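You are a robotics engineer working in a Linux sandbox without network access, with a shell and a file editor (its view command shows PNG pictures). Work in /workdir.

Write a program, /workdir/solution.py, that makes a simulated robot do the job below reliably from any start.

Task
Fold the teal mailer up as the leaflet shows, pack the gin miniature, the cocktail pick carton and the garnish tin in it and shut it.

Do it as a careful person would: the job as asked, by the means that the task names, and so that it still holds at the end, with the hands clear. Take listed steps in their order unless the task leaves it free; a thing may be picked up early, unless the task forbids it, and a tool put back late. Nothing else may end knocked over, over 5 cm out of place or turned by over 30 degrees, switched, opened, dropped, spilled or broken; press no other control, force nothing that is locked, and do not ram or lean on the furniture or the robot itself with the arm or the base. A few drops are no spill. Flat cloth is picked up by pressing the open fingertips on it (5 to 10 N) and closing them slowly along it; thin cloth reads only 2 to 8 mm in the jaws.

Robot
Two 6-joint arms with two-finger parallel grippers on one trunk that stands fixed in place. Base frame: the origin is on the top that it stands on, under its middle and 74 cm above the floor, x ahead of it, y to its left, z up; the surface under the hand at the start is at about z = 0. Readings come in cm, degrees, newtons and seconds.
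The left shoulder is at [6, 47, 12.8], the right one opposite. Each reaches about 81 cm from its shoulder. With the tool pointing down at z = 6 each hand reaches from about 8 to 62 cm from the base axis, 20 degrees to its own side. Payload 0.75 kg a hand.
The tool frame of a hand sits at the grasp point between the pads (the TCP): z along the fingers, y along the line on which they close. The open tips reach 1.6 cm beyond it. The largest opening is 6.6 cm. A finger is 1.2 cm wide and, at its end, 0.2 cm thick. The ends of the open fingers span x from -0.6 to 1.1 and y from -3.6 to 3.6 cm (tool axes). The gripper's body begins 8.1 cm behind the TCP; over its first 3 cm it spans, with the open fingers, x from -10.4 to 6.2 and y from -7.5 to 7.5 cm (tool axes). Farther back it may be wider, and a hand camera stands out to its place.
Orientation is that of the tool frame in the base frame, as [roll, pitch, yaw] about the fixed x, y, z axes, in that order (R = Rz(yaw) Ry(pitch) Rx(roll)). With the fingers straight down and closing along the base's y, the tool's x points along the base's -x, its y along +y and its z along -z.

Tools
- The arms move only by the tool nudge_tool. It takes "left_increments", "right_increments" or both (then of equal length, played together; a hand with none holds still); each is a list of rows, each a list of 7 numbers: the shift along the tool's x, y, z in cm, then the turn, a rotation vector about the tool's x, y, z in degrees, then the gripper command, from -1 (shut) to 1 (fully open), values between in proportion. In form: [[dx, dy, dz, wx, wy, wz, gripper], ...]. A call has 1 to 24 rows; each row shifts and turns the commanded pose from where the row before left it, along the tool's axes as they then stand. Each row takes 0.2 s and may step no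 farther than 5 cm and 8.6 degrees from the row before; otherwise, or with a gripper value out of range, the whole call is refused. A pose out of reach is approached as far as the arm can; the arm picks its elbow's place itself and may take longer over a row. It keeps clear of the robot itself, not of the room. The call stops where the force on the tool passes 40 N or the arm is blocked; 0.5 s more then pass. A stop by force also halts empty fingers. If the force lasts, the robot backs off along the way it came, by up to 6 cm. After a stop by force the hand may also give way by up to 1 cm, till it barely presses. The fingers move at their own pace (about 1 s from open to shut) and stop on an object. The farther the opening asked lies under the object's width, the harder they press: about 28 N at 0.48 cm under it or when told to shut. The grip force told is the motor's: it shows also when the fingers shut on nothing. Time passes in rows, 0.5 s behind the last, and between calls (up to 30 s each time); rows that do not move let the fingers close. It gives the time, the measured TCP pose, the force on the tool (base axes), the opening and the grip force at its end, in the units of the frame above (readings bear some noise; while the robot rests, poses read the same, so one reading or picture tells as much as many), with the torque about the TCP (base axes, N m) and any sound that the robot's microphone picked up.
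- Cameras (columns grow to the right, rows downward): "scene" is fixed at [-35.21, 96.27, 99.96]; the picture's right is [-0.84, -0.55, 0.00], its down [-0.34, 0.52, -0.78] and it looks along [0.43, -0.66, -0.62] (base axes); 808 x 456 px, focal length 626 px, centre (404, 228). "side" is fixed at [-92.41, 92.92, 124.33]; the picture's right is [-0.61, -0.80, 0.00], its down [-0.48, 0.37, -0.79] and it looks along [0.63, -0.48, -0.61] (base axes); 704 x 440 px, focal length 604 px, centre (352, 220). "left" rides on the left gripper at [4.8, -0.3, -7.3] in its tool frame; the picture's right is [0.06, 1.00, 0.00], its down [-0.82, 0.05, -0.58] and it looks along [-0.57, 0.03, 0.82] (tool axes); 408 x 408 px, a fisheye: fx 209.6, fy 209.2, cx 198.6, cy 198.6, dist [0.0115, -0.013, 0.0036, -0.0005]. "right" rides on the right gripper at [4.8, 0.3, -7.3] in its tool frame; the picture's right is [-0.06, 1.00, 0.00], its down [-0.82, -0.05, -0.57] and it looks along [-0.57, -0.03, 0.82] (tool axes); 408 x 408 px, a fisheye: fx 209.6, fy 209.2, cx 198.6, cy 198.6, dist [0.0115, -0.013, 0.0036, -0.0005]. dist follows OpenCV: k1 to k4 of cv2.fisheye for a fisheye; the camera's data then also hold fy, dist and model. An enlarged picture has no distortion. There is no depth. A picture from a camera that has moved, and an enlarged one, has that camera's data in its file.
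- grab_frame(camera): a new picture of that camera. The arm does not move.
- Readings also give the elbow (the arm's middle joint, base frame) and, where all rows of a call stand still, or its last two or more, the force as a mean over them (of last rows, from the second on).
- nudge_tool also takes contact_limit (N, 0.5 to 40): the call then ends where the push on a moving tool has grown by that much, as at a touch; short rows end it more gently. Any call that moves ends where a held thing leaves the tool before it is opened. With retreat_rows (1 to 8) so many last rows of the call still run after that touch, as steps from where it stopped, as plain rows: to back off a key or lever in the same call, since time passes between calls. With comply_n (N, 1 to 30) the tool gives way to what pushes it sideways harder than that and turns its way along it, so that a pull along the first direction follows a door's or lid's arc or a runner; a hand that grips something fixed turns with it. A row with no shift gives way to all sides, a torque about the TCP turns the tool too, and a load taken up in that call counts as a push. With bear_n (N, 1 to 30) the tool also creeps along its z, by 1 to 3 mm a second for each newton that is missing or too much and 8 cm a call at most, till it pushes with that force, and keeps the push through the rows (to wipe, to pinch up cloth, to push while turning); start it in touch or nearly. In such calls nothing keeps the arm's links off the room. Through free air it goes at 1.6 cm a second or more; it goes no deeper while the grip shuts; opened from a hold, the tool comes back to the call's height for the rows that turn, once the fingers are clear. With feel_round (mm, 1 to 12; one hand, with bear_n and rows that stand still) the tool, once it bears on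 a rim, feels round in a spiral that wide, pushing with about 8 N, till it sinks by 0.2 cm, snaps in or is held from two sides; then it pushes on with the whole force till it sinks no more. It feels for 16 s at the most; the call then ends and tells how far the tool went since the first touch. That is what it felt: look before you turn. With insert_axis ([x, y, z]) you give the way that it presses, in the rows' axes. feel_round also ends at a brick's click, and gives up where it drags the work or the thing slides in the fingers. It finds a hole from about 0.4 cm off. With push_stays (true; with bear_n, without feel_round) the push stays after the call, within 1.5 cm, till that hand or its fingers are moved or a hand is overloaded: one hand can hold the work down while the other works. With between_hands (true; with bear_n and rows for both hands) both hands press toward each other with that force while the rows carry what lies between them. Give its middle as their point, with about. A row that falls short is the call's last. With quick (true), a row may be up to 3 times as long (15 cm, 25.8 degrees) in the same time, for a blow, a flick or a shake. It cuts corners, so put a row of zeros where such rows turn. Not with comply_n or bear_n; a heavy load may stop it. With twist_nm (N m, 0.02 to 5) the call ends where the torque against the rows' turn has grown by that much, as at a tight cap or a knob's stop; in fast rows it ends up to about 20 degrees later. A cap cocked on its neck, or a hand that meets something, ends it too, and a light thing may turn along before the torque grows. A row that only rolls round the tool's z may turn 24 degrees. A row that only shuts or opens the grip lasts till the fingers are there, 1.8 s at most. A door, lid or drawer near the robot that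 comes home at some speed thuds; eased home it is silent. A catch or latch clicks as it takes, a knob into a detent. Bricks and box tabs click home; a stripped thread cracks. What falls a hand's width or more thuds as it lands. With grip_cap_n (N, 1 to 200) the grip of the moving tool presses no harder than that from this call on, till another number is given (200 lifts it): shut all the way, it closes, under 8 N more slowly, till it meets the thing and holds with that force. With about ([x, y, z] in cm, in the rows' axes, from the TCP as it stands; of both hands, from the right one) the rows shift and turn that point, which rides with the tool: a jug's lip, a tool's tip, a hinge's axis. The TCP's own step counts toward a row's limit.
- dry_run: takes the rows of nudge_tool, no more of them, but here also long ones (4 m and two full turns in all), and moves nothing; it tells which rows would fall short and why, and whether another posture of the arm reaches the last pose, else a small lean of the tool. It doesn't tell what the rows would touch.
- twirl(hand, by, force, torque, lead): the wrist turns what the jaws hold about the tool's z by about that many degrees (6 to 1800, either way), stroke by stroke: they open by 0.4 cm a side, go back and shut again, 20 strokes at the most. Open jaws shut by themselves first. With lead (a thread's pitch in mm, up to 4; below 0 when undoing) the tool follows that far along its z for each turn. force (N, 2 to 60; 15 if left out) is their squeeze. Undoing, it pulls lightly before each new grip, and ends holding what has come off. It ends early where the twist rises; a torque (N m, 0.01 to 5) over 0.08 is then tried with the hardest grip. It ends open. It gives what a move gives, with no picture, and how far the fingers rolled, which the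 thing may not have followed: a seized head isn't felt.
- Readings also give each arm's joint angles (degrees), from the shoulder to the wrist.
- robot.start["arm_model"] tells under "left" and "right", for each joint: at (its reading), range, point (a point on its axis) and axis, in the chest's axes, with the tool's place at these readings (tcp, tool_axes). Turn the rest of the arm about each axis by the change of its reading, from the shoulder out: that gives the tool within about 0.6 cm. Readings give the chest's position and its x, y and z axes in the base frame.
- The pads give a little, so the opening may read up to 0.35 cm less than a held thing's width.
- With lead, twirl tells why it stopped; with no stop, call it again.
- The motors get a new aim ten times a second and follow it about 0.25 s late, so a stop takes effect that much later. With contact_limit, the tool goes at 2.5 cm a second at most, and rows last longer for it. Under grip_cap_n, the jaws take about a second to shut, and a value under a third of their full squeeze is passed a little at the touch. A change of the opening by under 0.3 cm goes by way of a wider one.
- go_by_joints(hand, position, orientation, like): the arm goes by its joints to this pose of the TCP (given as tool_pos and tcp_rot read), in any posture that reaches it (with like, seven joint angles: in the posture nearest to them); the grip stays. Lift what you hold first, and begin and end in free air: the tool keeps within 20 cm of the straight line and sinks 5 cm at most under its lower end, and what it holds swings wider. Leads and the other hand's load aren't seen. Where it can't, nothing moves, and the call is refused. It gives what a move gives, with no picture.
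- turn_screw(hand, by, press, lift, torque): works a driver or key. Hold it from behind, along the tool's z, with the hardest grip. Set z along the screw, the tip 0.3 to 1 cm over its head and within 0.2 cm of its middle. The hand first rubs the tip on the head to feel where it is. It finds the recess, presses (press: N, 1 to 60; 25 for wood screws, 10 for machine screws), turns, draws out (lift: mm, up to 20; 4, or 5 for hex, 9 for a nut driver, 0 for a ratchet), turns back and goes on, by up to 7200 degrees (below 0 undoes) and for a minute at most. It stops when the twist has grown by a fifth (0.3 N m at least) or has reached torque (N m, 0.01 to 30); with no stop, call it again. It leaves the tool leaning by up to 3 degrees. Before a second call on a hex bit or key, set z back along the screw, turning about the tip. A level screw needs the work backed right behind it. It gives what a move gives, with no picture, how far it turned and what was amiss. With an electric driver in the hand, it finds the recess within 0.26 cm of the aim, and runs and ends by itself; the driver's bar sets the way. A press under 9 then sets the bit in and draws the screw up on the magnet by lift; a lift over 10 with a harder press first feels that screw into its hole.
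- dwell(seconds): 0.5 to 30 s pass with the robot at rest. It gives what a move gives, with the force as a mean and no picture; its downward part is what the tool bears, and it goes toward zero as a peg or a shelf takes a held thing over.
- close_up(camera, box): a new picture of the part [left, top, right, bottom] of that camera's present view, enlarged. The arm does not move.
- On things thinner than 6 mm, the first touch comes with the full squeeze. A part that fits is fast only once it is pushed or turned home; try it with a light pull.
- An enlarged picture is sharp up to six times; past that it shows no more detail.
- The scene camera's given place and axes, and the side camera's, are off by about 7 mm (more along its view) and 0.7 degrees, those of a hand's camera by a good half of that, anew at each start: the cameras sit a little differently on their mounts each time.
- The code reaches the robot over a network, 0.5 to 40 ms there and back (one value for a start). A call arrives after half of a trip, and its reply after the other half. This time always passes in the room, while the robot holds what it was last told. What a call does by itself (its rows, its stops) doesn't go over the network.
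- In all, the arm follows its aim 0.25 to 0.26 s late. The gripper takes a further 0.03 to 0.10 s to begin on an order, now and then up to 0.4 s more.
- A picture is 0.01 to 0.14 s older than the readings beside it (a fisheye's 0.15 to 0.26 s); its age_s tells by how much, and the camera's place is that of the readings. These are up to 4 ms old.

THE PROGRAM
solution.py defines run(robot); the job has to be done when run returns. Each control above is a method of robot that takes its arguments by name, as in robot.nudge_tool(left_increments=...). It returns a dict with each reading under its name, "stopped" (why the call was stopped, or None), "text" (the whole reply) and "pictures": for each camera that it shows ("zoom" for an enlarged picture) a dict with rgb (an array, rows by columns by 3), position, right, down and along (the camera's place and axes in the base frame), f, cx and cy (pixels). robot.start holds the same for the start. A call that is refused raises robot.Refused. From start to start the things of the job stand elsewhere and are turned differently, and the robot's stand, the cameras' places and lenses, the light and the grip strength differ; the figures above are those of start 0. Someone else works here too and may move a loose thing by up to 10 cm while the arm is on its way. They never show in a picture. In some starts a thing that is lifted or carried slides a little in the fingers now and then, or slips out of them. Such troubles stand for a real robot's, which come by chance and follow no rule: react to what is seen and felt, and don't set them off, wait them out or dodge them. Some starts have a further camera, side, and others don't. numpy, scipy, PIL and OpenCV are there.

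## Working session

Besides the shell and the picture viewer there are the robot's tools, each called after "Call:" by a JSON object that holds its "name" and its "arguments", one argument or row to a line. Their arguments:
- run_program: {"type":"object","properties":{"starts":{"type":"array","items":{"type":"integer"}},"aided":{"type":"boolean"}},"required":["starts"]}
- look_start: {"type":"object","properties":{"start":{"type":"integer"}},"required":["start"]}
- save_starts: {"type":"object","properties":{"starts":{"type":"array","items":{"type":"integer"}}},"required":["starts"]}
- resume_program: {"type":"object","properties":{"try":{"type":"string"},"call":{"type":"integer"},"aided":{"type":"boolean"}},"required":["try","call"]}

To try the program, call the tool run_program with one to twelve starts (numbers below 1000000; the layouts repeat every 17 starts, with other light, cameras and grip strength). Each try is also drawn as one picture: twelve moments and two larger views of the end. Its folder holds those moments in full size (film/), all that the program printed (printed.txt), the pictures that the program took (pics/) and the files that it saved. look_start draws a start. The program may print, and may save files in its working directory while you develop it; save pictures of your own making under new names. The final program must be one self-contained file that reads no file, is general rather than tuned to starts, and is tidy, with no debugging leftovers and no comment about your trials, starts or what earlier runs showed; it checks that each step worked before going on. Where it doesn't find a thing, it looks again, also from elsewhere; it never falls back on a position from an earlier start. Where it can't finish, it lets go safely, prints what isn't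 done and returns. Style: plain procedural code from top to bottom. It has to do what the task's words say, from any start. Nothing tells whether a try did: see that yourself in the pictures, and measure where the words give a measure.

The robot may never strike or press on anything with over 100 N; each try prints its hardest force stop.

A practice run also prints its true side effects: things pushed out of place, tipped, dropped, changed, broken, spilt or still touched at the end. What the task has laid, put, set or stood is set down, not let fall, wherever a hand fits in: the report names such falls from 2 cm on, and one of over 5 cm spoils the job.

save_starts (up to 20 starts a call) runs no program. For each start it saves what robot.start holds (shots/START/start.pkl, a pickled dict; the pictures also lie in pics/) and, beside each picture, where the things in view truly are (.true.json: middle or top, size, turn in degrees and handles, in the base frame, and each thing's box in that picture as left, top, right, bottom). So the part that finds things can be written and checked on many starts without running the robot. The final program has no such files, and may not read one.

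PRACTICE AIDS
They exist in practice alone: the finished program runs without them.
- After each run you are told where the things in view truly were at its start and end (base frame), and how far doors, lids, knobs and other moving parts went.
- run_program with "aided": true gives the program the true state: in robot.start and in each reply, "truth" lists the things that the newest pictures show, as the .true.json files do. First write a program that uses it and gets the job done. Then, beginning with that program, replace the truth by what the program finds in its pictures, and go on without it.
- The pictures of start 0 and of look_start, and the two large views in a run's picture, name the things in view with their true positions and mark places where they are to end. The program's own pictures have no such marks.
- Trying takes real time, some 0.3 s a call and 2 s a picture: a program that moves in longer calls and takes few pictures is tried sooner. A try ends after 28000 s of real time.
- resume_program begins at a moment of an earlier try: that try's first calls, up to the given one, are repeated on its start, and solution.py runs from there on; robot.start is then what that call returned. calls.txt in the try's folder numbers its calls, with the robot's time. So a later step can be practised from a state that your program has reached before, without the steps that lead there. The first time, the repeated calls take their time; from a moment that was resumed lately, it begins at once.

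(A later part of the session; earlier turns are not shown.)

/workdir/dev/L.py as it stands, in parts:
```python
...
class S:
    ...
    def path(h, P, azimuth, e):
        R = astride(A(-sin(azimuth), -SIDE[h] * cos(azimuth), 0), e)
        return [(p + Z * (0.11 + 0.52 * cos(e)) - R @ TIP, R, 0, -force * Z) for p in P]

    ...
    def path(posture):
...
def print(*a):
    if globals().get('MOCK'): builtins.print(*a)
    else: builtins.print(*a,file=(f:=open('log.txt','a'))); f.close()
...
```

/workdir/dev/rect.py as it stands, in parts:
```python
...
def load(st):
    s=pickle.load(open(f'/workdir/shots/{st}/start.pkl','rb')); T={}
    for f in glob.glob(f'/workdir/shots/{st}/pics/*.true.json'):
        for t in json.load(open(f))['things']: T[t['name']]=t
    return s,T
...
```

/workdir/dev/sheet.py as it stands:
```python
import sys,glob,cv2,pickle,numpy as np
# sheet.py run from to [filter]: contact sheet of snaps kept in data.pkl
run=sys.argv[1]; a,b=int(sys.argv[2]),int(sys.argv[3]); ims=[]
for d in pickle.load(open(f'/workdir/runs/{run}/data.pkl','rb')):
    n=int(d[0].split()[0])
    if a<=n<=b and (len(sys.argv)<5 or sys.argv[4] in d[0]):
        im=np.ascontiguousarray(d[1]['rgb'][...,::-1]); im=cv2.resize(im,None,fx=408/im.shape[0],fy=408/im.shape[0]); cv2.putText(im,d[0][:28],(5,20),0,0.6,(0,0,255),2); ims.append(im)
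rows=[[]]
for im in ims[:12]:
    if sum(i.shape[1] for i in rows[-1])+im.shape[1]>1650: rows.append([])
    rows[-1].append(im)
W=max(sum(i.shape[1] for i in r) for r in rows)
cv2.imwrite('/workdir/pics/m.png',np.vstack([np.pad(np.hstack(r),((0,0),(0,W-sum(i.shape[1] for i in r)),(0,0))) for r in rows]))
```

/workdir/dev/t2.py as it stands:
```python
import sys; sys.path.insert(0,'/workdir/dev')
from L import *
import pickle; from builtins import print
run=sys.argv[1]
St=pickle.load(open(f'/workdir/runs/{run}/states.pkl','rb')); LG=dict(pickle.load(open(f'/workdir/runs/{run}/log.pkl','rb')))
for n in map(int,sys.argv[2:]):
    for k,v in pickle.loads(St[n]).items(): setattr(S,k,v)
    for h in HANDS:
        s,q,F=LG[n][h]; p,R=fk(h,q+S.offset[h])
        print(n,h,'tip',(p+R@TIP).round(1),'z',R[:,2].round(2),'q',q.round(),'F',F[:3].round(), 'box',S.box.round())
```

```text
truly, parts that move: teal mailer left outer wall turns from 90 (shut) to 0 (open) degrees: -0 at the start, -0 to 90.6 on the way, 89.5 at the end; teal mailer left front ear turns from 90 (shut) to 0 (open) degrees: -0 at the start, -77.2 to 172 on the way, 89.5 at the end; teal mailer left wall top turns from 90 (shut) to 0 (open) degrees: 0 at the start, -0.2 to 95.3 on the way, 88.5 at the end; teal mailer front wall turns from 90 (shut) to 0 (open) degrees: 0 at the start, 0 to 163.2 on the way, 88.4 at the end; teal mailer left inner wall turns from 90 (shut) to 0 (open) degrees: 0 at the start, 0 to 107.4 on the way, 90.8 at the end; teal mailer left back ear turns from 90 (shut) to 0 (open) degrees: 0 at the start, -45.4 to 167.1 on the way, 89.4 at the end; teal mailer back wall turns from 90 (shut) to 0 (open) degrees: -0 at the start, -0 to 166.4 on the way, 86.9 at the end; teal mailer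 right front ear turns from 90 (shut) to 0 (open) degrees: -0 at the start, -77.2 to 171.4 on the way, 89.5 at the end

start 2012: the program ran to its end; ended at 947 s after 575 calls; force stops 1, the hardest at 40 N; side effects: none; picture: runs/072_start2012/film.png
truly, at the start (base frame, cm): teal mailer middle [23.4, 2.9, 0.1], turned 109.0 degrees; gin miniature middle [10.7, -24.0, 1.0], turned 2.0 degrees; teal mailer inside top [23.0, 2.7, 0.2], turned 109.0 degrees; cocktail pick carton middle [4.9, 20.5, 0.9], turned -161.0 degrees; garnish tin middle [26.8, 31.4, 0.9], turned -58.0 degrees; teal mailer left outer wall middle [27.0, -7.8, 0.1], turned to -0.0 degrees (shut 90.0, open 0.0); teal mailer left front ear middle [34.2, -4.7, 0.1], turned to -0.0 degrees (shut 90.0, open 0.0); teal mailer left wall top middle [27.9, -10.6, 0.1], turned to 0.0 degrees (shut 90.0, open 0.0); teal mailer front wall middle [30.9, 5.4, 0.1], turned to 0.0 degrees (shut 90.0, open 0.0); teal mailer left inner wall middle [28.8, -13.3, 0.1], turned to 0.0 degrees (shut 90.0, open 0.0); teal mailer left back ear middle [19.3, -9.8, 0.1], turned to 0.0 degrees (shut 90.0, open 0.0); teal mailer back wall middle [15.7, 0.3, 0.1], turned to -0.0 degrees (shut 90.0, open 0.0); teal mailer right front ear middle [27.4, 15.5, 0.1], turned to -0.0 degrees (shut 90.0, open 0.0); teal mailer right outer wall middle [19.7, 13.6, 0.1], turned to -0.0 degrees (shut 90.0, open 0.0); teal mailer left lid wing middle [11.2, -11.6, 0.1], turned to 0.0 degrees (shut 90.0, open 0.0); teal mailer lid middle [8.2, -2.3, 0.1], turned to -0.0 degrees (shut 90.0, open 0.0)
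truly, at the end (base frame, cm): teal mailer middle [27.1, -0.1, 0.1], turned 86.0 degrees; cocktail pick carton middle [26.9, 3.0, 1.1], turned 177.0 degrees; garnish tin middle [27.1, 3.0, 2.8], turned 0.0 degrees; teal mailer left wall top middle [26.5, -8.5, 5.5], turned to 87.1 degrees (shut 90.0, open 0.0); teal mailer right wall top middle [27.6, 8.3, 5.5], turned to 87.9 degrees (shut 90.0, open 0.0); teal mailer left outer wall middle [26.5, -8.7, 2.8], turned to 89.5 degrees (shut 90.0, open 0.0); teal mailer left inner wall middle [26.6, -8.2, 2.9], turned to 92.2 degrees (shut 90.0, open 0.0); teal mailer left front ear middle [29.6, -8.7, 2.6], turned to 89.5 degrees (shut 90.0, open 0.0); teal mailer right outer wall middle [27.6, 8.5, 2.8], turned to 89.5 degrees (shut 90.0, open 0.0); teal mailer right lid wing middle [27.3, 7.5, 3.3], turned to 93.5 degrees (shut 90.0, open 0.0); teal mailer right inner wall middle [27.6, 8.0, 2.9], turned to 91.4 degrees (shut 90.0, open 0.0); teal mailer right front ear middle [30.6, 8.0, 2.6], turned to 89.5 degrees (shut 90.0, open 0.0); teal mailer lid middle [26.7, -0.1, 5.3], turned to 95.3 degrees (shut 90.0, open 0.0); teal mailer back wall middle [21.6, 0.2, 2.8], turned to 86.9 degrees (shut 90.0, open 0.0); teal mailer tuck flap middle [32.1, -0.4, 2.7], turned to 83.8 degrees (shut 90.0, open 0.0); teal mailer front wall middle [32.4, -0.5, 2.8], turned to 89.9 degrees (shut 90.0, open 0.0)
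truly, parts that move: teal mailer left outer wall turns from 90 (shut) to 0 (open) degrees: -0 at the start, -0.1 to 90.6 on the way, 89.5 at the end; teal mailer left front ear turns from 90 (shut) to 0 (open) degrees: -0 at the start, -77.1 to 169.8 on the way, 89.5 at the end; teal mailer left wall top turns from 90 (shut) to 0 (open) degrees: 0 at the start, -0.2 to 91.1 on the way, 87.1 at the end; teal mailer front wall turns from 90 (shut) to 0 (open) degrees: 0 at the start, 0 to 163.1 on the way, 89.9 at the end; teal mailer left inner wall turns from 90 (shut) to 0 (open) degrees: 0 at the start, 0 to 107.6 on the way, 92.2 at the end; teal mailer left back ear turns from 90 (shut) to 0 (open) degrees: 0 at the start, -47.2 to 169.5 on the way, 89.4 at the end; teal mailer back wall turns from 90 (shut) to 0 (open) degrees: -0 at the start, -0.1 to 168.1 on the way, 86.9 at the end; teal mailer right front ear turns from 90 (shut) to 0 (open) degrees: -0 at the start, -77.1 to 171.3 on the way, 89.5 at the end

start 2013: the program ran to its end; ended at 988 s after 606 calls; force stops 2, the hardest at 40 N; side effects: none; picture: runs/072_start2013/film.png
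truly, at the start (base frame, cm): teal mailer middle [28.3, 10.9, 0.1], turned 118.0 degrees; gin miniature middle [15.1, -27.8, 1.0], turned 159.0 degrees; teal mailer inside top [28.0, 10.8, 0.2], turned 118.0 degrees; cocktail pick carton middle [28.3, 42.4, 0.9], turned 16.0 degrees; garnish tin middle [29.8, 32.3, 0.9], turned 86.0 degrees; teal mailer right front ear middle [30.2, 24.1, 0.1], turned to -0.0 degrees (shut 90.0, open 0.0); teal mailer right inner wall middle [20.2, 26.0, 0.1], turned to 0.0 degrees (shut 90.0, open 0.0); teal mailer right wall top middle [21.6, 23.5, 0.1], turned to 0.0 degrees (shut 90.0, open 0.0); teal mailer right outer wall middle [23.0, 20.9, 0.1], turned to -0.0 degrees (shut 90.0, open 0.0); teal mailer front wall middle [35.4, 14.7, 0.1], turned to 0.0 degrees (shut 90.0, open 0.0); teal mailer right back ear middle [16.3, 16.6, 0.1], turned to 0.0 degrees (shut 90.0, open 0.0); teal mailer back wall middle [21.2, 7.1, 0.1], turned to -0.0 degrees (shut 90.0, open 0.0); teal mailer left front ear middle [40.3, 5.3, 0.1], turned to -0.0 degrees (shut 90.0, open 0.0); teal mailer right lid wing middle [9.5, 11.9, 0.1], turned to 0.0 degrees (shut 90.0, open 0.0); teal mailer left outer wall middle [33.6, 1.0, 0.1], turned to -0.0 degrees (shut 90.0, open 0.0); teal mailer lid middle [14.2, 3.4, 0.1], turned to -0.0 degrees (shut 90.0, open 0.0)
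truly, at the end (base frame, cm): teal mailer middle [26.8, -0.5, 0.1], turned 88.0 degrees; cocktail pick carton middle [26.9, 2.8, 1.1], turned -2.0 degrees; garnish tin middle [26.5, 2.3, 2.8], turned 144.0 degrees; teal mailer left wall top middle [26.5, -8.9, 5.5], turned to 88.0 degrees (shut 90.0, open 0.0); teal mailer right wall top middle [27.0, 7.9, 5.5], turned to 88.2 degrees (shut 90.0, open 0.0); teal mailer left outer wall middle [26.5, -9.1, 2.8], turned to 89.5 degrees (shut 90.0, open 0.0); teal mailer left inner wall middle [26.5, -8.6, 2.9], turned to 91.2 degrees (shut 90.0, open 0.0); teal mailer left front ear middle [29.5, -8.9, 2.7], turned to 89.5 degrees (shut 90.0, open 0.0); teal mailer right outer wall middle [27.1, 8.1, 2.8], turned to 89.5 degrees (shut 90.0, open 0.0); teal mailer right lid wing middle [26.9, 7.1, 3.3], turned to 94.0 degrees (shut 90.0, open 0.0); teal mailer right inner wall middle [27.0, 7.6, 2.9], turned to 91.0 degrees (shut 90.0, open 0.0); teal mailer right front ear middle [30.1, 7.8, 2.7], turned to 89.5 degrees (shut 90.0, open 0.0); teal mailer lid middle [26.6, -0.5, 5.3], turned to 93.2 degrees (shut 90.0, open 0.0); teal mailer back wall middle [21.4, -0.3, 2.8], turned to 89.1 degrees (shut 90.0, open 0.0); teal mailer front wall middle [32.1, -0.7, 2.8], turned to 89.8 degrees (shut 90.0, open 0.0); teal mailer tuck flap middle [31.8, -0.7, 2.7], turned to 86.2 degrees (shut 90.0, open 0.0)
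truly, parts that move: teal mailer right front ear turns from 90 (shut) to 0 (open) degrees: -0 at the start, -74.4 to 168.2 on the way, 89.5 at the end; teal mailer right inner wall turns from 90 (shut) to 0 (open) degrees: 0 at the start, 0 to 107.8 on the way, 91 at the end; teal mailer right wall top turns from 90 (shut) to 0 (open) degrees: 0 at the start, -0.2 to 93.5 on the way, 88.2 at the end; teal mailer right outer wall turns from 90 (shut) to 0 (open) degrees: -0 at the start, -0 to 90.6 on the way, 89.5 at the end; teal mailer front wall turns from 90 (shut) to 0 (open) degrees: 0 at the start, 0 to 162.3 on the way, 89.8 at the end; teal mailer right back ear turns from 90 (shut) to 0 (open) degrees: 0 at the start, -78.5 to 168.9 on the way, 89.5 at the end; teal mailer back wall turns from 90 (shut) to 0 (open) degrees: -0 at the start, -0 to 166.2 on the way, 89.1 at the end; teal mailer left front ear turns from 90 (shut) to 0 (open) degrees: -0 at the start, -74.4 to 170.1 on the way, 89.5 at the end

start 2015: the program ran to its end; ended at 976 s after 614 calls; force stops 2, the hardest at 40 N; side effects: none; picture: runs/072_start2015/film.png
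truly, at the start (base frame, cm): teal mailer middle [23.1, -0.4, 0.1], turned 117.0 degrees; gin miniature middle [18.9, -25.9, 1.0], turned -165.0 degrees; teal mailer inside top [22.7, -0.6, 0.2], turned 117.0 degrees; cocktail pick carton middle [1.8, 19.8, 0.9], turned 39.0 degrees; garnish tin middle [16.2, 33.3, 0.9], turned 33.0 degrees; teal mailer left front ear middle [35.0, -6.3, 0.1], turned to -0.0 degrees (shut 90.0, open 0.0); teal mailer left outer wall middle [28.2, -10.5, 0.1], turned to -0.0 degrees (shut 90.0, open 0.0); teal mailer left wall top middle [29.5, -13.1, 0.1], turned to 0.0 degrees (shut 90.0, open 0.0); teal mailer front wall middle [30.2, 3.3, 0.1], turned to 0.0 degrees (shut 90.0, open 0.0); teal mailer left inner wall middle [30.8, -15.6, 0.1], turned to 0.0 degrees (shut 90.0, open 0.0); teal mailer left back ear middle [20.9, -13.5, 0.1], turned to 0.0 degrees (shut 90.0, open 0.0); teal mailer back wall middle [15.9, -4.0, 0.1], turned to -0.0 degrees (shut 90.0, open 0.0); teal mailer right front ear middle [25.3, 12.7, 0.1], turned to -0.0 degrees (shut 90.0, open 0.0); teal mailer right outer wall middle [18.0, 9.7, 0.1], turned to -0.0 degrees (shut 90.0, open 0.0); teal mailer left lid wing middle [13.1, -16.4, 0.1], turned to 0.0 degrees (shut 90.0, open 0.0); teal mailer right wall top middle [16.6, 12.3, 0.1], turned to 0.0 degrees (shut 90.0, open 0.0)
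truly, at the end (base frame, cm): teal mailer middle [26.1, -1.0, 0.1], turned 88.0 degrees; cocktail pick carton middle [25.7, 2.3, 1.1], turned -1.0 degrees; garnish tin middle [25.7, 1.9, 2.8], turned 91.0 degrees; teal mailer left wall top middle [25.8, -9.4, 5.5], turned to 87.1 degrees (shut 90.0, open 0.0); teal mailer right wall top middle [26.4, 7.4, 5.5], turned to 87.6 degrees (shut 90.0, open 0.0); teal mailer left outer wall middle [25.8, -9.6, 2.8], turned to 89.5 degrees (shut 90.0, open 0.0); teal mailer left lid wing middle [25.5, -8.6, 3.3], turned to 93.0 degrees (shut 90.0, open 0.0); teal mailer left inner wall middle [25.8, -9.1, 2.9], turned to 92.2 degrees (shut 90.0, open 0.0); teal mailer left front ear middle [28.9, -9.5, 2.7], turned to 89.5 degrees (shut 90.0, open 0.0); teal mailer right outer wall middle [26.5, 7.6, 2.8], turned to 89.5 degrees (shut 90.0, open 0.0); teal mailer right lid wing middle [26.1, 6.7, 3.3], turned to 92.7 degrees (shut 90.0, open 0.0); teal mailer right inner wall middle [26.4, 7.1, 2.9], turned to 91.7 degrees (shut 90.0, open 0.0); teal mailer lid middle [25.7, -1.0, 5.3], turned to 95.4 degrees (shut 90.0, open 0.0); teal mailer tuck flap middle [31.1, -1.2, 2.7], turned to 83.7 degrees (shut 90.0, open 0.0); teal mailer front wall middle [31.5, -1.2, 2.8], turned to 88.8 degrees (shut 90.0, open 0.0)
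truly, parts that move: teal mailer left front ear turns from 90 (shut) to 0 (open) degrees: -0 at the start, -69.3 to 170.7 on the way, 89.5 at the end; teal mailer left outer wall turns from 90 (shut) to 0 (open) degrees: -0 at the start, -0 to 90.6 on the way, 89.5 at the end; teal mailer left wall top turns from 90 (shut) to 0 (open) degrees: 0 at the start, -0.2 to 92.8 on the way, 87.1 at the end; teal mailer front wall turns from 90 (shut) to 0 (open) degrees: 0 at the start, 0 to 160.6 on the way, 88.8 at the end; teal mailer left inner wall turns from 90 (shut) to 0 (open) degrees: 0 at the start, 0 to 107.7 on the way, 92.2 at the end; teal mailer left back ear turns from 90 (shut) to 0 (open) degrees: 0 at the start, -76 to 167.5 on the way, 89.4 at the end; teal mailer back wall turns from 90 (shut) to 0 (open) degrees: -0 at the start, -0.1 to 167.7 on the way, 86.9 at the end; teal mailer right front ear turns from 90 (shut) to 0 (open) degrees: -0 at the start, -69.3 to 172 on the way, 89.5 at the end
```

```bash
cd /workdir; for s in 2003 2004; do echo "== $s"; awk '/STEP an inner side wall/{c++} c>=2' runs/072_start$s/log.txt | grep -v "^drawn\|^rolled" | cut -c1-220 | head -70; done
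```

```text
== 2003
STEP an inner side wall left 338
   347 heard: click, click
  shapes [-163  -71]
check ok #355 t=591 F=88 B=86 lfe=90 lbe=90 lo=90 lt=88 li=92 rfe=90 rt=88 ri=92 rw=2 M[26.2, 0.4, 0.1]y89t0
  gin 0.72 [ 13.86 -28.   102.96] [14.2, -27.8, 1.0]
  gin 0.52 [ 13.86 -28.   103.04] [14.2, -27.8, 1.0]
  carry 0 32
  search 5 98 77 [283. 357.] [500.   1.] [25.59  8.84 89.93] 524
  slip [ 0.03 -1.59 -4.28] 0.09
  STOP 382 row 12 (right hand): the force on the tool changed by as much as was asked
blocked #382 t=633 |r [-3.04  1.22  1.89] e[0. 0. 0.] F[-13   5  -3] g4.5 B=86 L=-50 M[26.0, 8.7, 0.1]y89t0
  slip [ 0.03 -1.48 -4.52] 0.09
  STOP 388 row 12 (right hand): the force on the tool changed by as much as was asked
blocked #388 t=641 |r [-3.09  0.98  2.01] e[0. 0. 0.] F[-13   5  -2] g4.5 B=86 L=-50 M[26.0, 8.7, 0.1]y89t0
  slip [ 0.03 -1.52 -4.28] 0.08
  STOP 395 row 12 (right hand): the force on the tool changed by as much as was asked
blocked #395 t=649 |r [-2.66  0.83  1.78] e[0. 0. 0.] F[-7  2 -2] g4.5 B=86 L=-50 M[26.0, 8.7, 0.1]y89t0
  FAILED 396 the gin miniature does not go into the tray ['put_in:1812'] B=86 L=-50 M[26.0, 8.7, 0.1]y89t0
  STOP 397 row 2 (right hand): the force on the tool changed by as much as was asked;
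found gin 0.63 [ 22.2    5.1  175.52] [25.5, 5.8, 1.2]
  gap 0.14
  gin 0.43 [ 25.9   -3.05 359.04] [25.9, -2.5, 1.2]
found gin 0.63 [ 25.5   -3.25 356.96] [25.9, -2.5, 1.2]
  gin 0.52 [ 25.5   -2.65 359.44] [25.9, -2.5, 1.2]
  gin 0.11 [ 25.6   -2.65 359.04] [25.9, -2.5, 1.2]
  gin 0.51 [25.55 -2.65 -0.48] [25.9, -2.5, 1.2]
  gin 0.09 [25.55 -2.65 -0.96] [25.9, -2.5, 1.2]
  gin 0.51 [ 25.65  -2.8  359.12] [25.9, -2.5, 1.2]
  gin 0.13 [25.55 -2.69 -0.48] [25.9, -2.5, 1.2]
  gin 0.52 [ 25.6  -2.6 360. ] [25.9, -2.5, 1.2]
  gin 0.13 [ 25.55  -2.64 360.48] [25.9, -2.5, 1.2]
  gin 0.52 [25.55 -2.69  0.08] [25.9, -2.5, 1.2]
  gin 0.12 [25.5  -2.74  1.04] [25.9, -2.5, 1.2]
  gin 0.51 [25.55 -2.69 -0.96] [25.9, -2.5, 1.2]
  gin 0.14 [25.55 -2.69  0.48] [25.9, -2.5, 1.2]
  gin 0.5 [25.45 -2.64  0.  ] [25.9, -2.5, 1.2]
  gin 0.13 [ 25.6   -2.69 360.  ] [25.9, -2.5, 1.2]
  FAILED 483 the gin miniature could not be picked up ['pick:1702'] B=86 L=-50 M[26.4, 0.4, 0.1]y90t0
found gin 0.62 [25.5 -3.2  4. ] [25.9, -2.5, 1.2]
  gin 0.57 [ 25.5   -2.6  360.96] [25.9, -2.5, 1.2]
  gin 0.11 [25.3  -2.65  2.48] [25.9, -2.5, 1.2]
  gin 0.53 [25.5  -2.65  0.48] [25.9, -2.5, 1.2]
  gin 0.13 [ 25.6   -2.75 359.04] [25.9, -2.5, 1.2]
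  gin 0.52 [25.5  -2.65  0.  ] [25.9, -2.5, 1.2]
  gin 0.13 [ 25.55  -2.75 359.52] [25.9, -2.5, 1.2]
  gin 0.5 [25.4  -2.65 -0.48] [25.9, -2.5, 1.2]
  gin 0.14 [25.56 -2.65  2.  ] [25.9, -2.5, 1.2]
  gin 0.54 [25.56 -2.65 -0.48] [25.9, -2.5, 1.2]
  gin 0.1 [ 25.51  -2.7  359.52] [25.9, -2.5, 1.2]
  gin 0.49 [25.56 -2.56  0.48] [25.9, -2.5, 1.2]
  gin 0.1 [ 25.51  -2.86 359.52] [25.9, -2.5, 1.2]
  gin 0.5 [25.56 -2.65  0.08] [25.9, -2.5, 1.2]
  gin 0.11 [ 25.6  -2.7 360. ] [25.9, -2.5, 1.2]
  gin 0.52 [ 25.6   -2.65 359.04] [25.9, -2.5, 1.2]
  gin 0.13 [25.4 -2.8  0. ] [25.9, -2.5, 1.2]
  FAILED 553 the gin miniature could not be picked up ['pick:1702'] B=86 L=-50 M[26.4, 0.4, 0.1]y90t0
found gin 0.65 [25.6 -3.2 12. ] [25.9, -2.5, 1.2]
  gin 0.6 [25.6  -2.7  -0.48] [25.9, -2.5, 1.2]
  gin 0.12 [25.5 -2.7  0. ] [25.9, -2.5, 1.2]
  gin 0.53 [ 25.5   -2.6  358.48] [25.9, -2.5, 1.2]
  gin 0.13 [ 25.5   -2.66 360.  ] [25.9, -2.5, 1.2]
  gin 0.51 [25.55 -2.65  0.56] [25.9, -2.5, 1.2]
  gin 0.13 [25.25 -2.8   0.48] [25.9, -2.5, 1.2]
  gin 0.52 [ 25.6   -2.8  359.44] [25.9, -2.5, 1.2]
  gin 0.12 [25.4  -2.8   1.04] [25.9, -2.5, 1.2]
  gin 0.53 [25.5  -2.56 -0.56] [25.9, -2.5, 1.2]
  gin 0.14 [ 25.6   -2.66 360.48] [25.9, -2.5, 1.2]
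  gin 0.53 [25.5  -2.66 -0.4 ] [25.9, -2.5, 1.2]
  gin 0.1 [ 25.5   -2.71 360.  ] [25.9, -2.5, 1.2]
  gin 0.53 [25.5  -2.66 -2.  ] [25.9, -2.5, 1.2]
== 2004
STEP an inner side wall left 323
   331 heard: click, click
  shapes [-179  -86]
check ok #339 t=563 F=88 B=86 lfe=90 lbe=89 lo=90 lt=88 li=91 rfe=90 rt=89 ri=91 rw=5 M[25.9, -0.7, 0.2]y91t1
  gin 0.8 [ 23.9  -30.   197.04] [23.8, -30.2, 1.0]
  gin 0.56 [ 23.9 -30.  194. ] [23.8, -30.2, 1.0]
  carry 0 44
  search 5 103 67 [263. 323.] [304.  84.] [ 15.54   9.69 135.66] 76
  slip [ 0.06 -1.41  0.52] 0.39
  STOP 366 row 6 (right hand): the force on the tool changed by as much as was asked;
blocked #366 t=598 |r [-2.86 -0.93  5.67] e[0. 0. 0.] F[-1  3 -2] g4.5 B=86 L=-52 lw=-2 M[13.7, 15.1, 0.1]y129t0
  search 0 111 57 [285. 246.] [399.  67.] [  2.14  14.79 170.06] 102
  slip [ 0.03 -0.21 -1.  ] 0.45
  FAILED 372 a pose is out of the right arm's reach ['put_in:1805', 'go:640', 'play:603', 'commands:588'] B=86 L=-52 lw=-2 M[13.7, 15.1, 0.1]y129t0
  STOP 373 row 5 (right hand): the force on the tool changed by as much as was asked;
  search 109 267 25 [658.  92.] [797. 118.] [  7.67  17.68 220.1 ] 174
found gin 0.78 [ 18.3    7.9  212.96] [18.8, 7.4, 1.0]
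  gap 0.0
  FAILED 393 the front wall was missed ['fetch_back:1346', 'hold_wall:1335', 'take_front_wall:1317'] B=86 L=-43 T=2 lw=-1 M[11.9, 23.4, 7.0]y158t48
found gin 0.24 [ 19.8    8.8  352.96] [18.8, 7.4, 1.0]
found gin 0.37 [20.4   8.65 48.  ] [18.8, 7.4, 1.0]
found gin 0.0 [44.  -0.8 84. ] [18.8, 7.4, 1.0]
found gin 0.21 [ 20.7   9.2 440. ] [18.8, 7.4, 1.0]
Traceback (most recent call last):
  File "solution.py", line 2227, in run
    main()
    ~~~~^^
  File "solution.py", line 2291, in main
    pack_all()
    ~~~~~~~~^^
  File "solution.py", line 2141, in pack_all
    pack(GIN, 2.8 * s, FLOOR)
    ~~~~^^^^^^^^^^^^^^^^^^^^^
  File "solution.py", line 1830, in pack
    find_things([name])
    ~~~~~~~~~~~^^^^^^^^
  File "solution.py", line 1599, in find_things
    raise GiveUp("the %s was not found" % names[0])
<run_path>.GiveUp: the gin miniature was not found
```

```bash
cd /workdir; grep -v "felt\|shapes" runs/072_start1004/log.txt | cut -c1-200 | head -90; grep -h "STOP" runs/072*/log.txt | cut -c1-100
```

```text
stayed [ 10.33 -20.51 -70.91] [ 10.33 -20.51 -70.91]
  edge votes 22.304085
edge 67.75 [ 10.33 -20.51 -70.91] ['scene', 'side']
found gin 0.63 [  2.6  14.  308. ] [2.7, 14.6, 1.0]
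found coc 1.0 [ 23.1  -37.5   16.48] [23.4, -37.0, 1.0]
found gar 1.0 [ 23.6  -52.64   0.  ] [23.6, -52.0, 0.9]
leaflet 0.42 [ 41.  -21.5  16. ]
plan left (array([19.,  8., 90.]), array([ 29., -10.,  95.]), array([26.,  0., 90.])) [2.  1.4 2. ]
plan right (array([19., -8., 90.]), array([28., 12., 90.]), array([26.,  0., 90.])) [2.  1.1 2. ]
lifter left [19.  8. 90.] [ 29. -10.  95.] [26.  0. 90.] ['gin miniature', 'cocktail pick carton']
  coc 1.0 [ 23.1  -37.    15.04] [23.4, -37.0, 1.0]
  coc 0.99 [ 23.2 -37.   16. ] [23.4, -37.0, 1.0]
  carry 0 31
  coc 1.0 [ 25.85 -40.    46.  ] [26.2, -40.0, 0.9]
  gin 0.75 [  2.3   14.   311.44] [2.7, 14.6, 1.0]
  gin 0.47 [  2.34  14.   310.96] [2.7, 14.6, 1.0]
  carry 0 35
  STOP 76 row 3 (left hand): the force on the tool changed by as much as was asked; 
  gin 0.77 [ 26.3   35.8  312.48] [25.7, 36.2, 1.0]
STEP the front wall left 81
slid [ 10.35  -9.21 -69.1 ]  M[10.4, -8.4, 0.1]y-69t0
slid [  9.36   3.11 -70.57]  M[9.5, 3.9, 0.1]y-70t0
slid [  9.39  10.15 -70.04]  M[9.4, 11.0, 0.1]y-70t0
slid [  7.92  10.58 -54.73]  M[8.0, 11.4, 0.1]y-55t0
slid [  8.77   9.77 -51.49]  M[8.8, 10.6, 0.1]y-51t0
slid [ 10.2    7.66 -28.33]  M[10.3, 8.3, 0.1]y-28t0
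slid [ 11.44   7.72 -20.83]  M[11.7, 8.5, 0.1]y-20t0
slid [13.66  7.41  1.56]  M[13.4, 8.2, 0.1]y1t0
slid [15.33  7.46 24.95]  M[15.2, 8.2, 0.1]y25t0
slid [17.27  9.49 54.57]  M[17.1, 10.3, 0.1]y54t0
  STOP 244 row 2 (right hand): the force on the tool passed its limit at 40 N (the re
  FAILED 244 a hand met something in its way ['lift_front_edge:1245', 'place_blank:1219', 'slide_mailer:1182', 'play:626']  M[13.6, 15.6, 0.1]y61t0
check {'front': 0} #258 t=412  M[12.2, 15.6, 0.1]y61t0
STEP the front wall left 264
slid [18.57  8.01 87.04] lt=1 M[18.6, 8.8, 0.1]y87t0
slid [18.69  8.   89.73]  M[18.8, 8.8, 0.1]y89t0
  peel (np.int64(62), 1)  M[18.7, 8.8, 0.1]y90t0
check ok #313 t=502  M[18.7, 8.7, 0.1]y90t0
STEP the front wall left 313
over #326 t=530 |l [5.29 1.75 2.37] e[ 0.27 -0.01 -0.34] F[-1 -1  3] g6.6 |r [-6.06  2.9   0.44] e[-0.07  0.05 -0.01] F[-3 -1 25] g0.0  M[18.7, 8.7, 0.1]y90t0
check {'front': 0, ('front ear', 1): 0, ('front ear', -1): 0} #334 t=546  M[18.7, 8.7, 0.1]y90t0
STEP the front wall left 345
  peel (np.int64(67), 1)  M[18.4, 8.7, 0.1]y91t0
over #369 t=606 |l [5.2  1.7  2.37] e[ 0.19 -0.05 -0.34] F[-1 -2  3] g6.6 |r [-5.77  2.42  0.44] e[-0.05  0.04 -0.01] F[-4  0 20] g0.0  M[18.5, 8.5, 0.1]y90t0
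check {'front': 0, ('front ear', 1): 0, ('front ear', -1): 0} #377 t=622  M[18.5, 8.5, 0.1]y90t0
STEP the front wall left 388
  peel (np.int64(58), 1)  M[18.4, 8.4, 0.1]y90t0
over #415 t=684 |l [5.32 1.71 2.36] e[ 0.3  -0.04 -0.35] F[-1 -1  3] g6.6 |r [-5.58  2.66  0.44] e[ 0.04  0.05 -0.01] F[-5  1 21] g0.0  M[18.4, 8.4, 0.1]y90t0
check {'front': 0, ('front ear', 1): 0, ('front ear', -1): 0} #423 t=700  M[18.4, 8.3, 0.1]y90t0
STEP the front wall left 434
  peel (np.int64(62), 1)  M[18.3, 8.4, 0.1]y91t0
over #459 t=760 |l [5.3  1.79 2.34] e[ 0.28  0.04 -0.37] F[-2 -1  3] g6.6 |r [-5.68  2.43  0.46] e[0.01 0.02 0.01] F[-3  0 20] g0.0  M[18.3, 8.4, 0.1]y91t0
check {'front': 0, ('front ear', 1): 0, ('front ear', -1): 0} #467 t=776  M[18.3, 8.3, 0.1]y91t0

  File "solution.py", line 2227, in run
    main()
    ~~~~^^
  File "solution.py", line 2290, in main
    fold_tray(clear_the_way())
    ~~~~~~~~~^^^^^^^^^^^^^^^^^
  File "solution.py", line 2118, in fold_tray
    persist("the front wall", push_front_over, a,
    ~~~~~~~^^^^^^^^^^^^^^^^^^^^^^^^^^^^^^^^^^^^^^
            [{"front": 96, **both("front ear", -43)}] + [{"front": k, **both("front ear", 0)} for k in (65, 45, 22, 0)])
            ^^^^^^^^^^^^^^^^^^^^^^^^^^^^^^^^^^^^^^^^^^^^^^^^^^^^^^^^^^^^^^^^^^^^^^^^^^^^^^^^^^^^^^^^^^^^^^^^^^^^^^^^^^^^
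  File "solution.py", line 2112, in persist
    raise GiveUp(what + " could not be folded")
<run_path>.GiveUp: the front wall could not be folded

  STOP 76 row 3 (left hand): the force on the tool changed by as much as was asked; 
  STOP 244 row 2 (right hand): the force on the tool passed its limit at 40 N (the re
  STOP 72 row 2 (right hand): the force on the tool passed its limit at 40 N (the re
  STOP 99 row 2 (right hand): the force on the tool passed its limit at 40 N (the re
  STOP 126 row 2 (right hand): the force on the tool passed its limit at 40 N (the re
  STOP 352 row 5 (left hand): the force on the tool changed by as much as was asked; 
  STOP 71 row 2 (right hand): the force on the tool passed its limit at 40 N (the re
  STOP 382 row 12 (right hand): the force on the tool changed by as much as was asked
  STOP 388 row 12 (right hand): the force on the tool changed by as much as was asked
  STOP 395 row 12 (right hand): the force on the tool changed by as much as was asked
  STOP 397 row 2 (right hand): the force on the tool changed by as much as was asked;
  STOP 366 row 6 (right hand): the force on the tool changed by as much as was asked;
  STOP 373 row 5 (right hand): the force on the tool changed by as much as was asked;
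  STOP 70 row 2 (left hand): the force on the tool passed its limit at 40 N (the rea
  STOP 71 row 2 (left hand): the force on the tool passed its limit at 40 N (the rea
  STOP 98 row 2 (left hand): the force on the tool passed its limit at 40 N (the rea
  STOP 85 row 2 (left hand): the force on the tool passed its limit at 40 N (the rea
  STOP 112 row 2 (left hand): the force on the tool passed its limit at 40 N (the rea
```

```bash
cd /workdir; cat > /tmp/tr.py <<'EOF'
import sys,pickle; sys.path.insert(0,'/workdir/dev')
import numpy as np
run=sys.argv[1]; a,b=map(int,sys.argv[2:4])
D=pickle.load(open(f'/workdir/runs/{run}/data.pkl','rb'))
for tag,c,T,poses,box,ang in D:
    n=int(tag.split()[0])
    if a<=n<=b:
        m=T.get('teal mailer',{}); print(tag[:60],m.get('centre'),m.get('yaw'),m.get('tilt'),[T.get(k,{}).get('centre') for k in('gin miniature','cocktail pick carton','garnish tin')],box.round(1))
EOF
python3 /tmp/tr.py 072_start2004 339 392; python3 dev/t2.py 072_start2004 356 357 358 359 360 361 362 363 364 365 | grep right | cut -c1-150; sed -n '355,366p' runs/072_start2004/calls.txt | cut -c1-200; python3 /tmp/tr.py 072_start2003 355 385;  python3 dev/t2.py 072_start2003 372 373 374 375 376 377 378 379 380 381 382| grep right | cut -c1-150
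```

```text
339 side check_shape<persist<fold_tray [25.9, -0.7, 0.2] 91.0 1 [[23.8, -30.2, 1.0], [12.7, 60.5, 0.9], [25.6, 55.1, 0.9]] [25.4 -0.7 90.5]
348 right look_at<pick<pack<pack_all [25.9, -0.6, 0.1] 91.0 0 [[23.8, -30.2, 1.0], [12.7, 60.5, 0.9], [25.6, 55.1, 0.9]] [25.4 -0.7 90.5]
350 right look_at<pick<pack<pack_all [25.9, -0.6, 0.1] 91.0 0 [[23.8, -30.2, 1.0], [12.7, 60.5, 0.9], [25.6, 55.1, 0.9]] [25.4 -0.7 90.5]
356 left put_in<pack<pack_all [25.9, -0.6, 0.1] 91.0 0 [[25.1, -22.0, 1.7], [12.7, 60.5, 0.9], [25.6, 55.1, 0.9]] [25.4 -0.7 90.5]
360 right put_in<pack<pack_all [24.4, 7.6, 0.1] 101.0 0 [[25.7, -3.4, 6.7], [12.7, 60.5, 0.9], [25.6, 55.1, 0.9]] [25.8 -0.3 91.6]
361 scene put_in<pack<pack_all [24.4, 7.6, 0.1] 101.0 0 [[25.6, -3.5, 6.7], [12.7, 60.5, 0.9], [25.6, 55.1, 0.9]] [25.8 -0.3 91.6]
362 side put_in<pack<pack_all [24.4, 7.6, 0.1] 101.0 0 [[25.6, -3.5, 6.7], [12.7, 60.5, 0.9], [25.6, 55.1, 0.9]] [25.8 -0.3 91.6]
370 right put_in<pack<pack_all [13.7, 15.1, 0.1] 129.0 0 [[17.5, 7.3, 8.2], [12.7, 60.5, 0.9], [25.6, 55.1, 0.9]] [ 15.5   9.7 135.7]
371 scene put_in<pack<pack_all [13.7, 15.1, 0.1] 129.0 0 [[17.6, 7.3, 8.2], [12.7, 60.5, 0.9], [25.6, 55.1, 0.9]] [ 15.5   9.7 135.7]
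372 side put_in<pack<pack_all [13.7, 15.1, 0.1] 129.0 0 [[17.6, 7.3, 8.2], [12.7, 60.5, 0.9], [25.6, 55.1, 0.9]] [ 15.5   9.7 135.7]
376 left back_off<pack<pack_all [12.4, 17.0, 0.1] 133.0 0 [[18.8, 7.4, 1.0], [12.7, 60.5, 0.9], [25.6, 55.1, 0.9]] [  2.1  14.8 170.1]
377 right back_off<pack<pack_all [12.4, 17.0, 0.1] 133.0 0 [[18.8, 7.4, 1.0], [12.7, 60.5, 0.9], [25.6, 55.1, 0.9]] [  2.1  14.8 170.1]
378 scene back_off<pack<pack_all [12.4, 17.0, 0.1] 133.0 0 [[18.8, 7.4, 1.0], [12.7, 60.5, 0.9], [25.6, 55.1, 0.9]] [  2.1  14.8 170.1]
379 side back_off<pack<pack_all [12.4, 17.0, 0.1] 133.0 0 [[18.8, 7.4, 1.0], [12.7, 60.5, 0.9], [25.6, 55.1, 0.9]] [  2.1  14.8 170.1]
382 left find_things<pack<pack_all [12.4, 17.0, 0.1] 133.0 0 [[18.8, 7.4, 1.0], [12.7, 60.5, 0.9], [25.6, 55.1, 0.9]] [  7.7  17.7 220.1]
383 right find_things<pack<pack_all [12.4, 17.0, 0.1] 133.0 0 [[18.8, 7.4, 1.0], [12.7, 60.5, 0.9], [25.6, 55.1, 0.9]] [  7.7  17.7 220.1]
384 scene find_things<pack<pack_all [12.4, 17.0, 0.1] 133.0 0 [[18.8, 7.4, 1.0], [12.7, 60.5, 0.9], [25.6, 55.1, 0.9]] [  7.7  17.7 220.1]
385 side find_things<pack<pack_all [12.4, 17.0, 0.1] 133.0 0 [[18.8, 7.4, 1.0], [12.7, 60.5, 0.9], [25.6, 55.1, 0.9]] [  7.7  17.7 220.1]
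388 left approach<take_front_wall<hold_wall [12.4, 17.0, 0.1] 133.0 0 [[18.8, 7.4, 1.0], [12.7, 60.5, 0.9], [25.6, 55.1, 0.9]] [  7.7  17.7 220.1]
389 scene approach<take_front_wall<hold_wall [12.4, 17.0, 0.1] 133.0 0 [[18.8, 7.4, 1.0], [12.7, 60.5, 0.9], [25.6, 55.1, 0.9]] [  7.7  17.7 220.1]
390 side approach<take_front_wall<hold_wall [12.4, 17.0, 0.1] 133.0 0 [[18.8, 7.4, 1.0], [12.7, 60.5, 0.9], [25.6, 55.1, 0.9]] [  7.7  17.7 220.1]
356 right tip [ 26.  -21.7   2.3] z [-0. -0. -1.] q [ 51.   5. 123.   2.  52.  50.] F [ 0. -1. -5.] box [26. -0. 92.]
357 right tip [26.4 -3.4  6.6] z [ 0.   -0.01 -1.  ] q [64. 28. 78.  1. 74. 63.] F [ -4. -11.  -2.] box [26. -0. 92.]
358 right tip [26.4 -3.2  7. ] z [ 0.   -0.01 -1.  ] q [64. 28. 77.  1. 75. 63.] F [-0. -2. -5.] box [26. -0. 92.]
359 right tip [26.5 -3.1  7.3] z [ 0. -0. -1.] q [64. 28. 77.  1. 75. 63.] F [ 6. 11. -0.] box [26. -0. 92.]
360 right tip [26.5 -3.1  7.3] z [ 0. -0. -1.] q [64. 28. 77.  1. 75. 63.] F [ 6. 11. -0.] box [26. -0. 92.]
361 right tip [26.5 -3.1  7.3] z [ 0. -0. -1.] q [64. 28. 77.  1. 75. 63.] F [ 6. 11. -0.] box [26. -0. 92.]
362 right tip [26.5 -3.1  7.3] z [ 0. -0. -1.] q [64. 28. 77.  1. 75. 63.] F [ 6. 11. -0.] box [ 16.  10. 136.]
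363 right tip [18.6  8.   6.9] z [ 0.01  0.01 -1.  ] q [77. 48. 41.  1. 89. 32.] F [ -1. -18.   6.] box [ 16.  10. 136.]
364 right tip [18.5  8.1  6.9] z [ 0.01  0.01 -1.  ] q [77. 48. 41.  1. 89. 32.] F [  0. -13.  12.] box [ 16.  10. 136.]
365 right tip [18.5  8.2  6.8] z [ 0.01  0.01 -1.  ] q [77. 48. 41.  1. 89. 32.] F [ 8. 10. 21.] box [ 16.  10. 136.]
355 587.0 s nudge_tool
356 587.0 s grab_frame
357 589.3 s nudge_tool
358 590.0 s nudge_tool
359 590.8 s nudge_tool
360 590.8 s grab_frame
361 590.9 s grab_frame
362 590.9 s grab_frame
363 594.3 s nudge_tool
364 595.1 s nudge_tool
365 595.8 s nudge_tool
366 597.8 s nudge_tool
355 side check_shape<persist<fold_tray [26.2, 0.4, 0.1] 89.0 0 [[14.2, -27.8, 1.0], [27.1, 38.0, 0.9], [13.4, 35.2, 0.9]] [25.5  0.4 89.3]
364 right look_at<pick<pack<pack_all [26.1, 0.4, 0.1] 89.0 0 [[14.2, -27.8, 1.0], [27.1, 38.0, 0.9], [13.4, 35.2, 0.9]] [25.5  0.4 89.3]
366 right look_at<pick<pack<pack_all [26.1, 0.4, 0.1] 89.0 0 [[14.2, -27.8, 1.0], [27.1, 38.0, 0.9], [13.4, 35.2, 0.9]] [25.5  0.4 89.3]
373 left put_in<pack<pack_all [26.1, 0.4, 0.1] 89.0 0 [[25.1, -20.5, 1.7], [27.1, 38.0, 0.9], [13.4, 35.2, 0.9]] [25.5  0.4 89.3]
376 right put_in<pack<pack_all [26.2, 8.7, 0.1] 90.0 0 [[25.6, -2.3, 6.5], [27.1, 38.0, 0.9], [13.4, 35.2, 0.9]] [25.7  0.3 89.5]
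377 scene put_in<pack<pack_all [26.2, 8.7, 0.1] 90.0 0 [[25.6, -2.3, 6.5], [27.1, 38.0, 0.9], [13.4, 35.2, 0.9]] [25.7  0.3 89.5]
378 side put_in<pack<pack_all [26.2, 8.7, 0.1] 90.0 0 [[25.6, -2.3, 6.5], [27.1, 38.0, 0.9], [13.4, 35.2, 0.9]] [25.7  0.3 89.5]
372 right tip [ 24.3 -20.6   2.2] z [-0.01 -0.01 -1.  ] q [ 54.   5. 122.   2.  53.  56.] F [-2. -0. -7.] box [26.  0. 89.]
373 right tip [ 24.3 -20.6   2.2] z [-0.01 -0.01 -1.  ] q [ 54.   5. 122.   2.  53.  56.] F [-2. -0. -7.] box [26.  0. 89.]
374 right tip [24.7 -2.8  6.7] z [-0.01 -0.01 -1.  ] q [66. 28. 77.  2. 75. 69.] F [ -4. -11.  -3.] box [26.  0. 89.]
375 right tip [24.8 -2.5  7.1] z [-0.   -0.01 -1.  ] q [66. 29. 76.  2. 76. 69.] F [-1. -1. -6.] box [26.  0. 89.]
376 right tip [24.8 -2.5  7.1] z [-0.   -0.01 -1.  ] q [66. 29. 76.  2. 76. 69.] F [-1. -1. -6.] box [26.  0. 89.]
377 right tip [24.8 -2.5  7.1] z [-0.   -0.01 -1.  ] q [66. 29. 76.  2. 76. 69.] F [-1. -1. -6.] box [26.  0. 89.]
378 right tip [24.8 -2.5  7.1] z [-0.   -0.01 -1.  ] q [66. 29. 76.  2. 76. 69.] F [-1. -1. -6.] box [26.  9. 90.]
379 right tip [25.   6.1  5.8] z [-0.   -0.01 -1.  ] q [69. 50. 40.  2. 90. 72.] F [ -5. -16.  -3.] box [26.  9. 90.]
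380 right tip [24.8  6.2  6.1] z [ 0.   -0.01 -1.  ] q [69. 49. 40.  2. 90. 72.] F [ 7. 19.  1.] box [26.  9. 90.]
381 right tip [24.7  6.1  6.3] z [ 0. -0. -1.] q [70. 48. 42.  1. 89. 71.] F [ 7. 19.  2.] box [26.  9. 90.]
382 right tip [24.4  5.8  1.9] z [-0.   -0.01 -1.  ] q [70. 49. 49.  2. 82. 72.] F [ -5. -13.  -3.] box [26.  9. 90.]
```

```bash
cd /workdir; python3 dev/sheet.py 072_start2004 352 380; python3 -c "
from PIL import Image; print(Image.open('/workdir/pics/m.png').size)"
```

```text
(1539, 2040)
```

```bash
cd /workdir; python3 dev/sheet.py 072_start2004 356 362; cat dev/dd.py | head -40; cat dev/rect.py | head -30
```

```text
"""dd.py run [from to] : refit every kept picture, list errors, draw overlays"""
from rect import *
run=sys.argv[1]; lo,hi=(int(a) for a in sys.argv[2:4]) if len(sys.argv)>3 else (0,9999)
D=pickle.load(open(f'/workdir/runs/{run}/data.pkl','rb')); St=pickle.load(open(f'/workdir/runs/{run}/states.pkl','rb'))
ims=[]
for tag,c,T,poses,box,angle in D:
    n=int(tag.split()[0])
    if not lo<=n<=hi or any(k in tag for k in('calibrate','find_','look_at')) and len(sys.argv)<5: continue
    st=pickle.loads(St[n]); b,a=st['box'],st['angle']
    m=T.get('teal mailer'); e=Rz(b[2]).T@A(*(b[:2]-m['centre'][:2]),0) if m else A(0,0,0)
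    print(tag[:46],'moved',np.round(Rz(b[2]).T@A(*(b-box)[:2],0),1)[:2],round(b[2]-box[2]),'err uv',np.round(e[:2],1),round(wrap(b[2]-m['yaw'])) if m else '',' '.join(f'{k if isinstance(k,str) else k[0][:1]+k[0][-3:]+str(k[1])}:{v:.0f}' for k,v in a.items() if v and v!=90) if len(sys.argv)>3 else '')
    if c['rgb'].shape[0]==408:
        im=c['rgb'].copy(); F=frames(a,b)
        for name in PANELS:
            P=EDGES[name][0]@F[name][0].T+F[name][1]
            for x,y in project(c,c['at'],P[unit_rows(P-c['at'][0])@c['at'][1][:,2]>0.1]).astype(int):
                if 0<=x<408 and 0<=y<408: im[y,x]=(255,255,0)
        cv2.putText(im,tag[:40],(5,20),0,.45,(255,255,255),1); ims.append(im)
if len(sys.argv)>3 and ims:
    n=min(4,len(ims)); ims+=[ims[0]*0]*(-len(ims)%n)
    Image.fromarray(np.vstack([np.hstack(ims[i:i+n]) for i in range(0,len(ims),n)])).save('/workdir/pics/m.png')
import sys; sys.path.insert(0,'/workdir/dev')
import L; L.MOCK=True
from L import *
import json,glob
from PIL import Image
def load(st):
    s=pickle.load(open(f'/workdir/shots/{st}/start.pkl','rb')); T={}
    for f in glob.glob(f'/workdir/shots/{st}/pics/*.true.json'):
        for t in json.load(open(f))['things']: T[t['name']]=t
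    return s,T
if __name__=='__main__':
  ims=[]
  for st in range(17):
    s,T=load(st); m=T['teal mailer']; S.box=A(*m['centre'][:2],m['yaw'])
    c=s['pictures']['scene']; k=3.0
    Yy,Xx=np.meshgrid(np.arange(60,-60,-1/k),np.arange(60,-25,-1/k))
    P=np.stack([Xx,Yy,0*Xx],-1)
    px=project(c,camera_pose(c),P).astype(np.float32)-.5
    im=cv2.remap(c['rgb'],px[...,0],px[...,1],cv2.INTER_LINEAR)
    def pp(p): return (int((60-p[1])*k),int((60-p[0])*k))
    for n in PANELS: cv2.polylines(im,[np.array([pp(at_box(*p,0)) for p in PANELS[n][3]])],True,(255,255,0))
    for n,col in(('gin miniature',(0,255,0)),('cocktail pick carton',(255,60,60)),('garnish tin',(255,255,255))):
        if n in T:
            t=T[n]; cv2.polylines(im,[np.array([pp(A(*t['centre'])+Rz(t['yaw'])@A(a*t['size'][0]/2,b*t['size'][1]/2,0)) for a,b in((1,1),(1,-1),(-1,-1),(-1,1))])],True,col)
    cv2.circle(im,pp(A(0,0,0)),int(4*k),(255,0,0))
    for h in HANDS: cv2.circle(im,pp(shoulder(h)),int(11*k),(255,0,255))
    cv2.putText(im,str(st),(5,20),0,.7,(255,255,255),2)
    ims.append(im)
    print(st,[n for n in T if not n.startswith('teal')and n not in('gin miniature','cocktail pick carton','garnish tin')],[ (n[:3],T[n]['centre'][:2]) for n in ('gin miniature','cocktail pick carton','garnish tin') if n in T])
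  ims+= [ims[0]*0]*3
```

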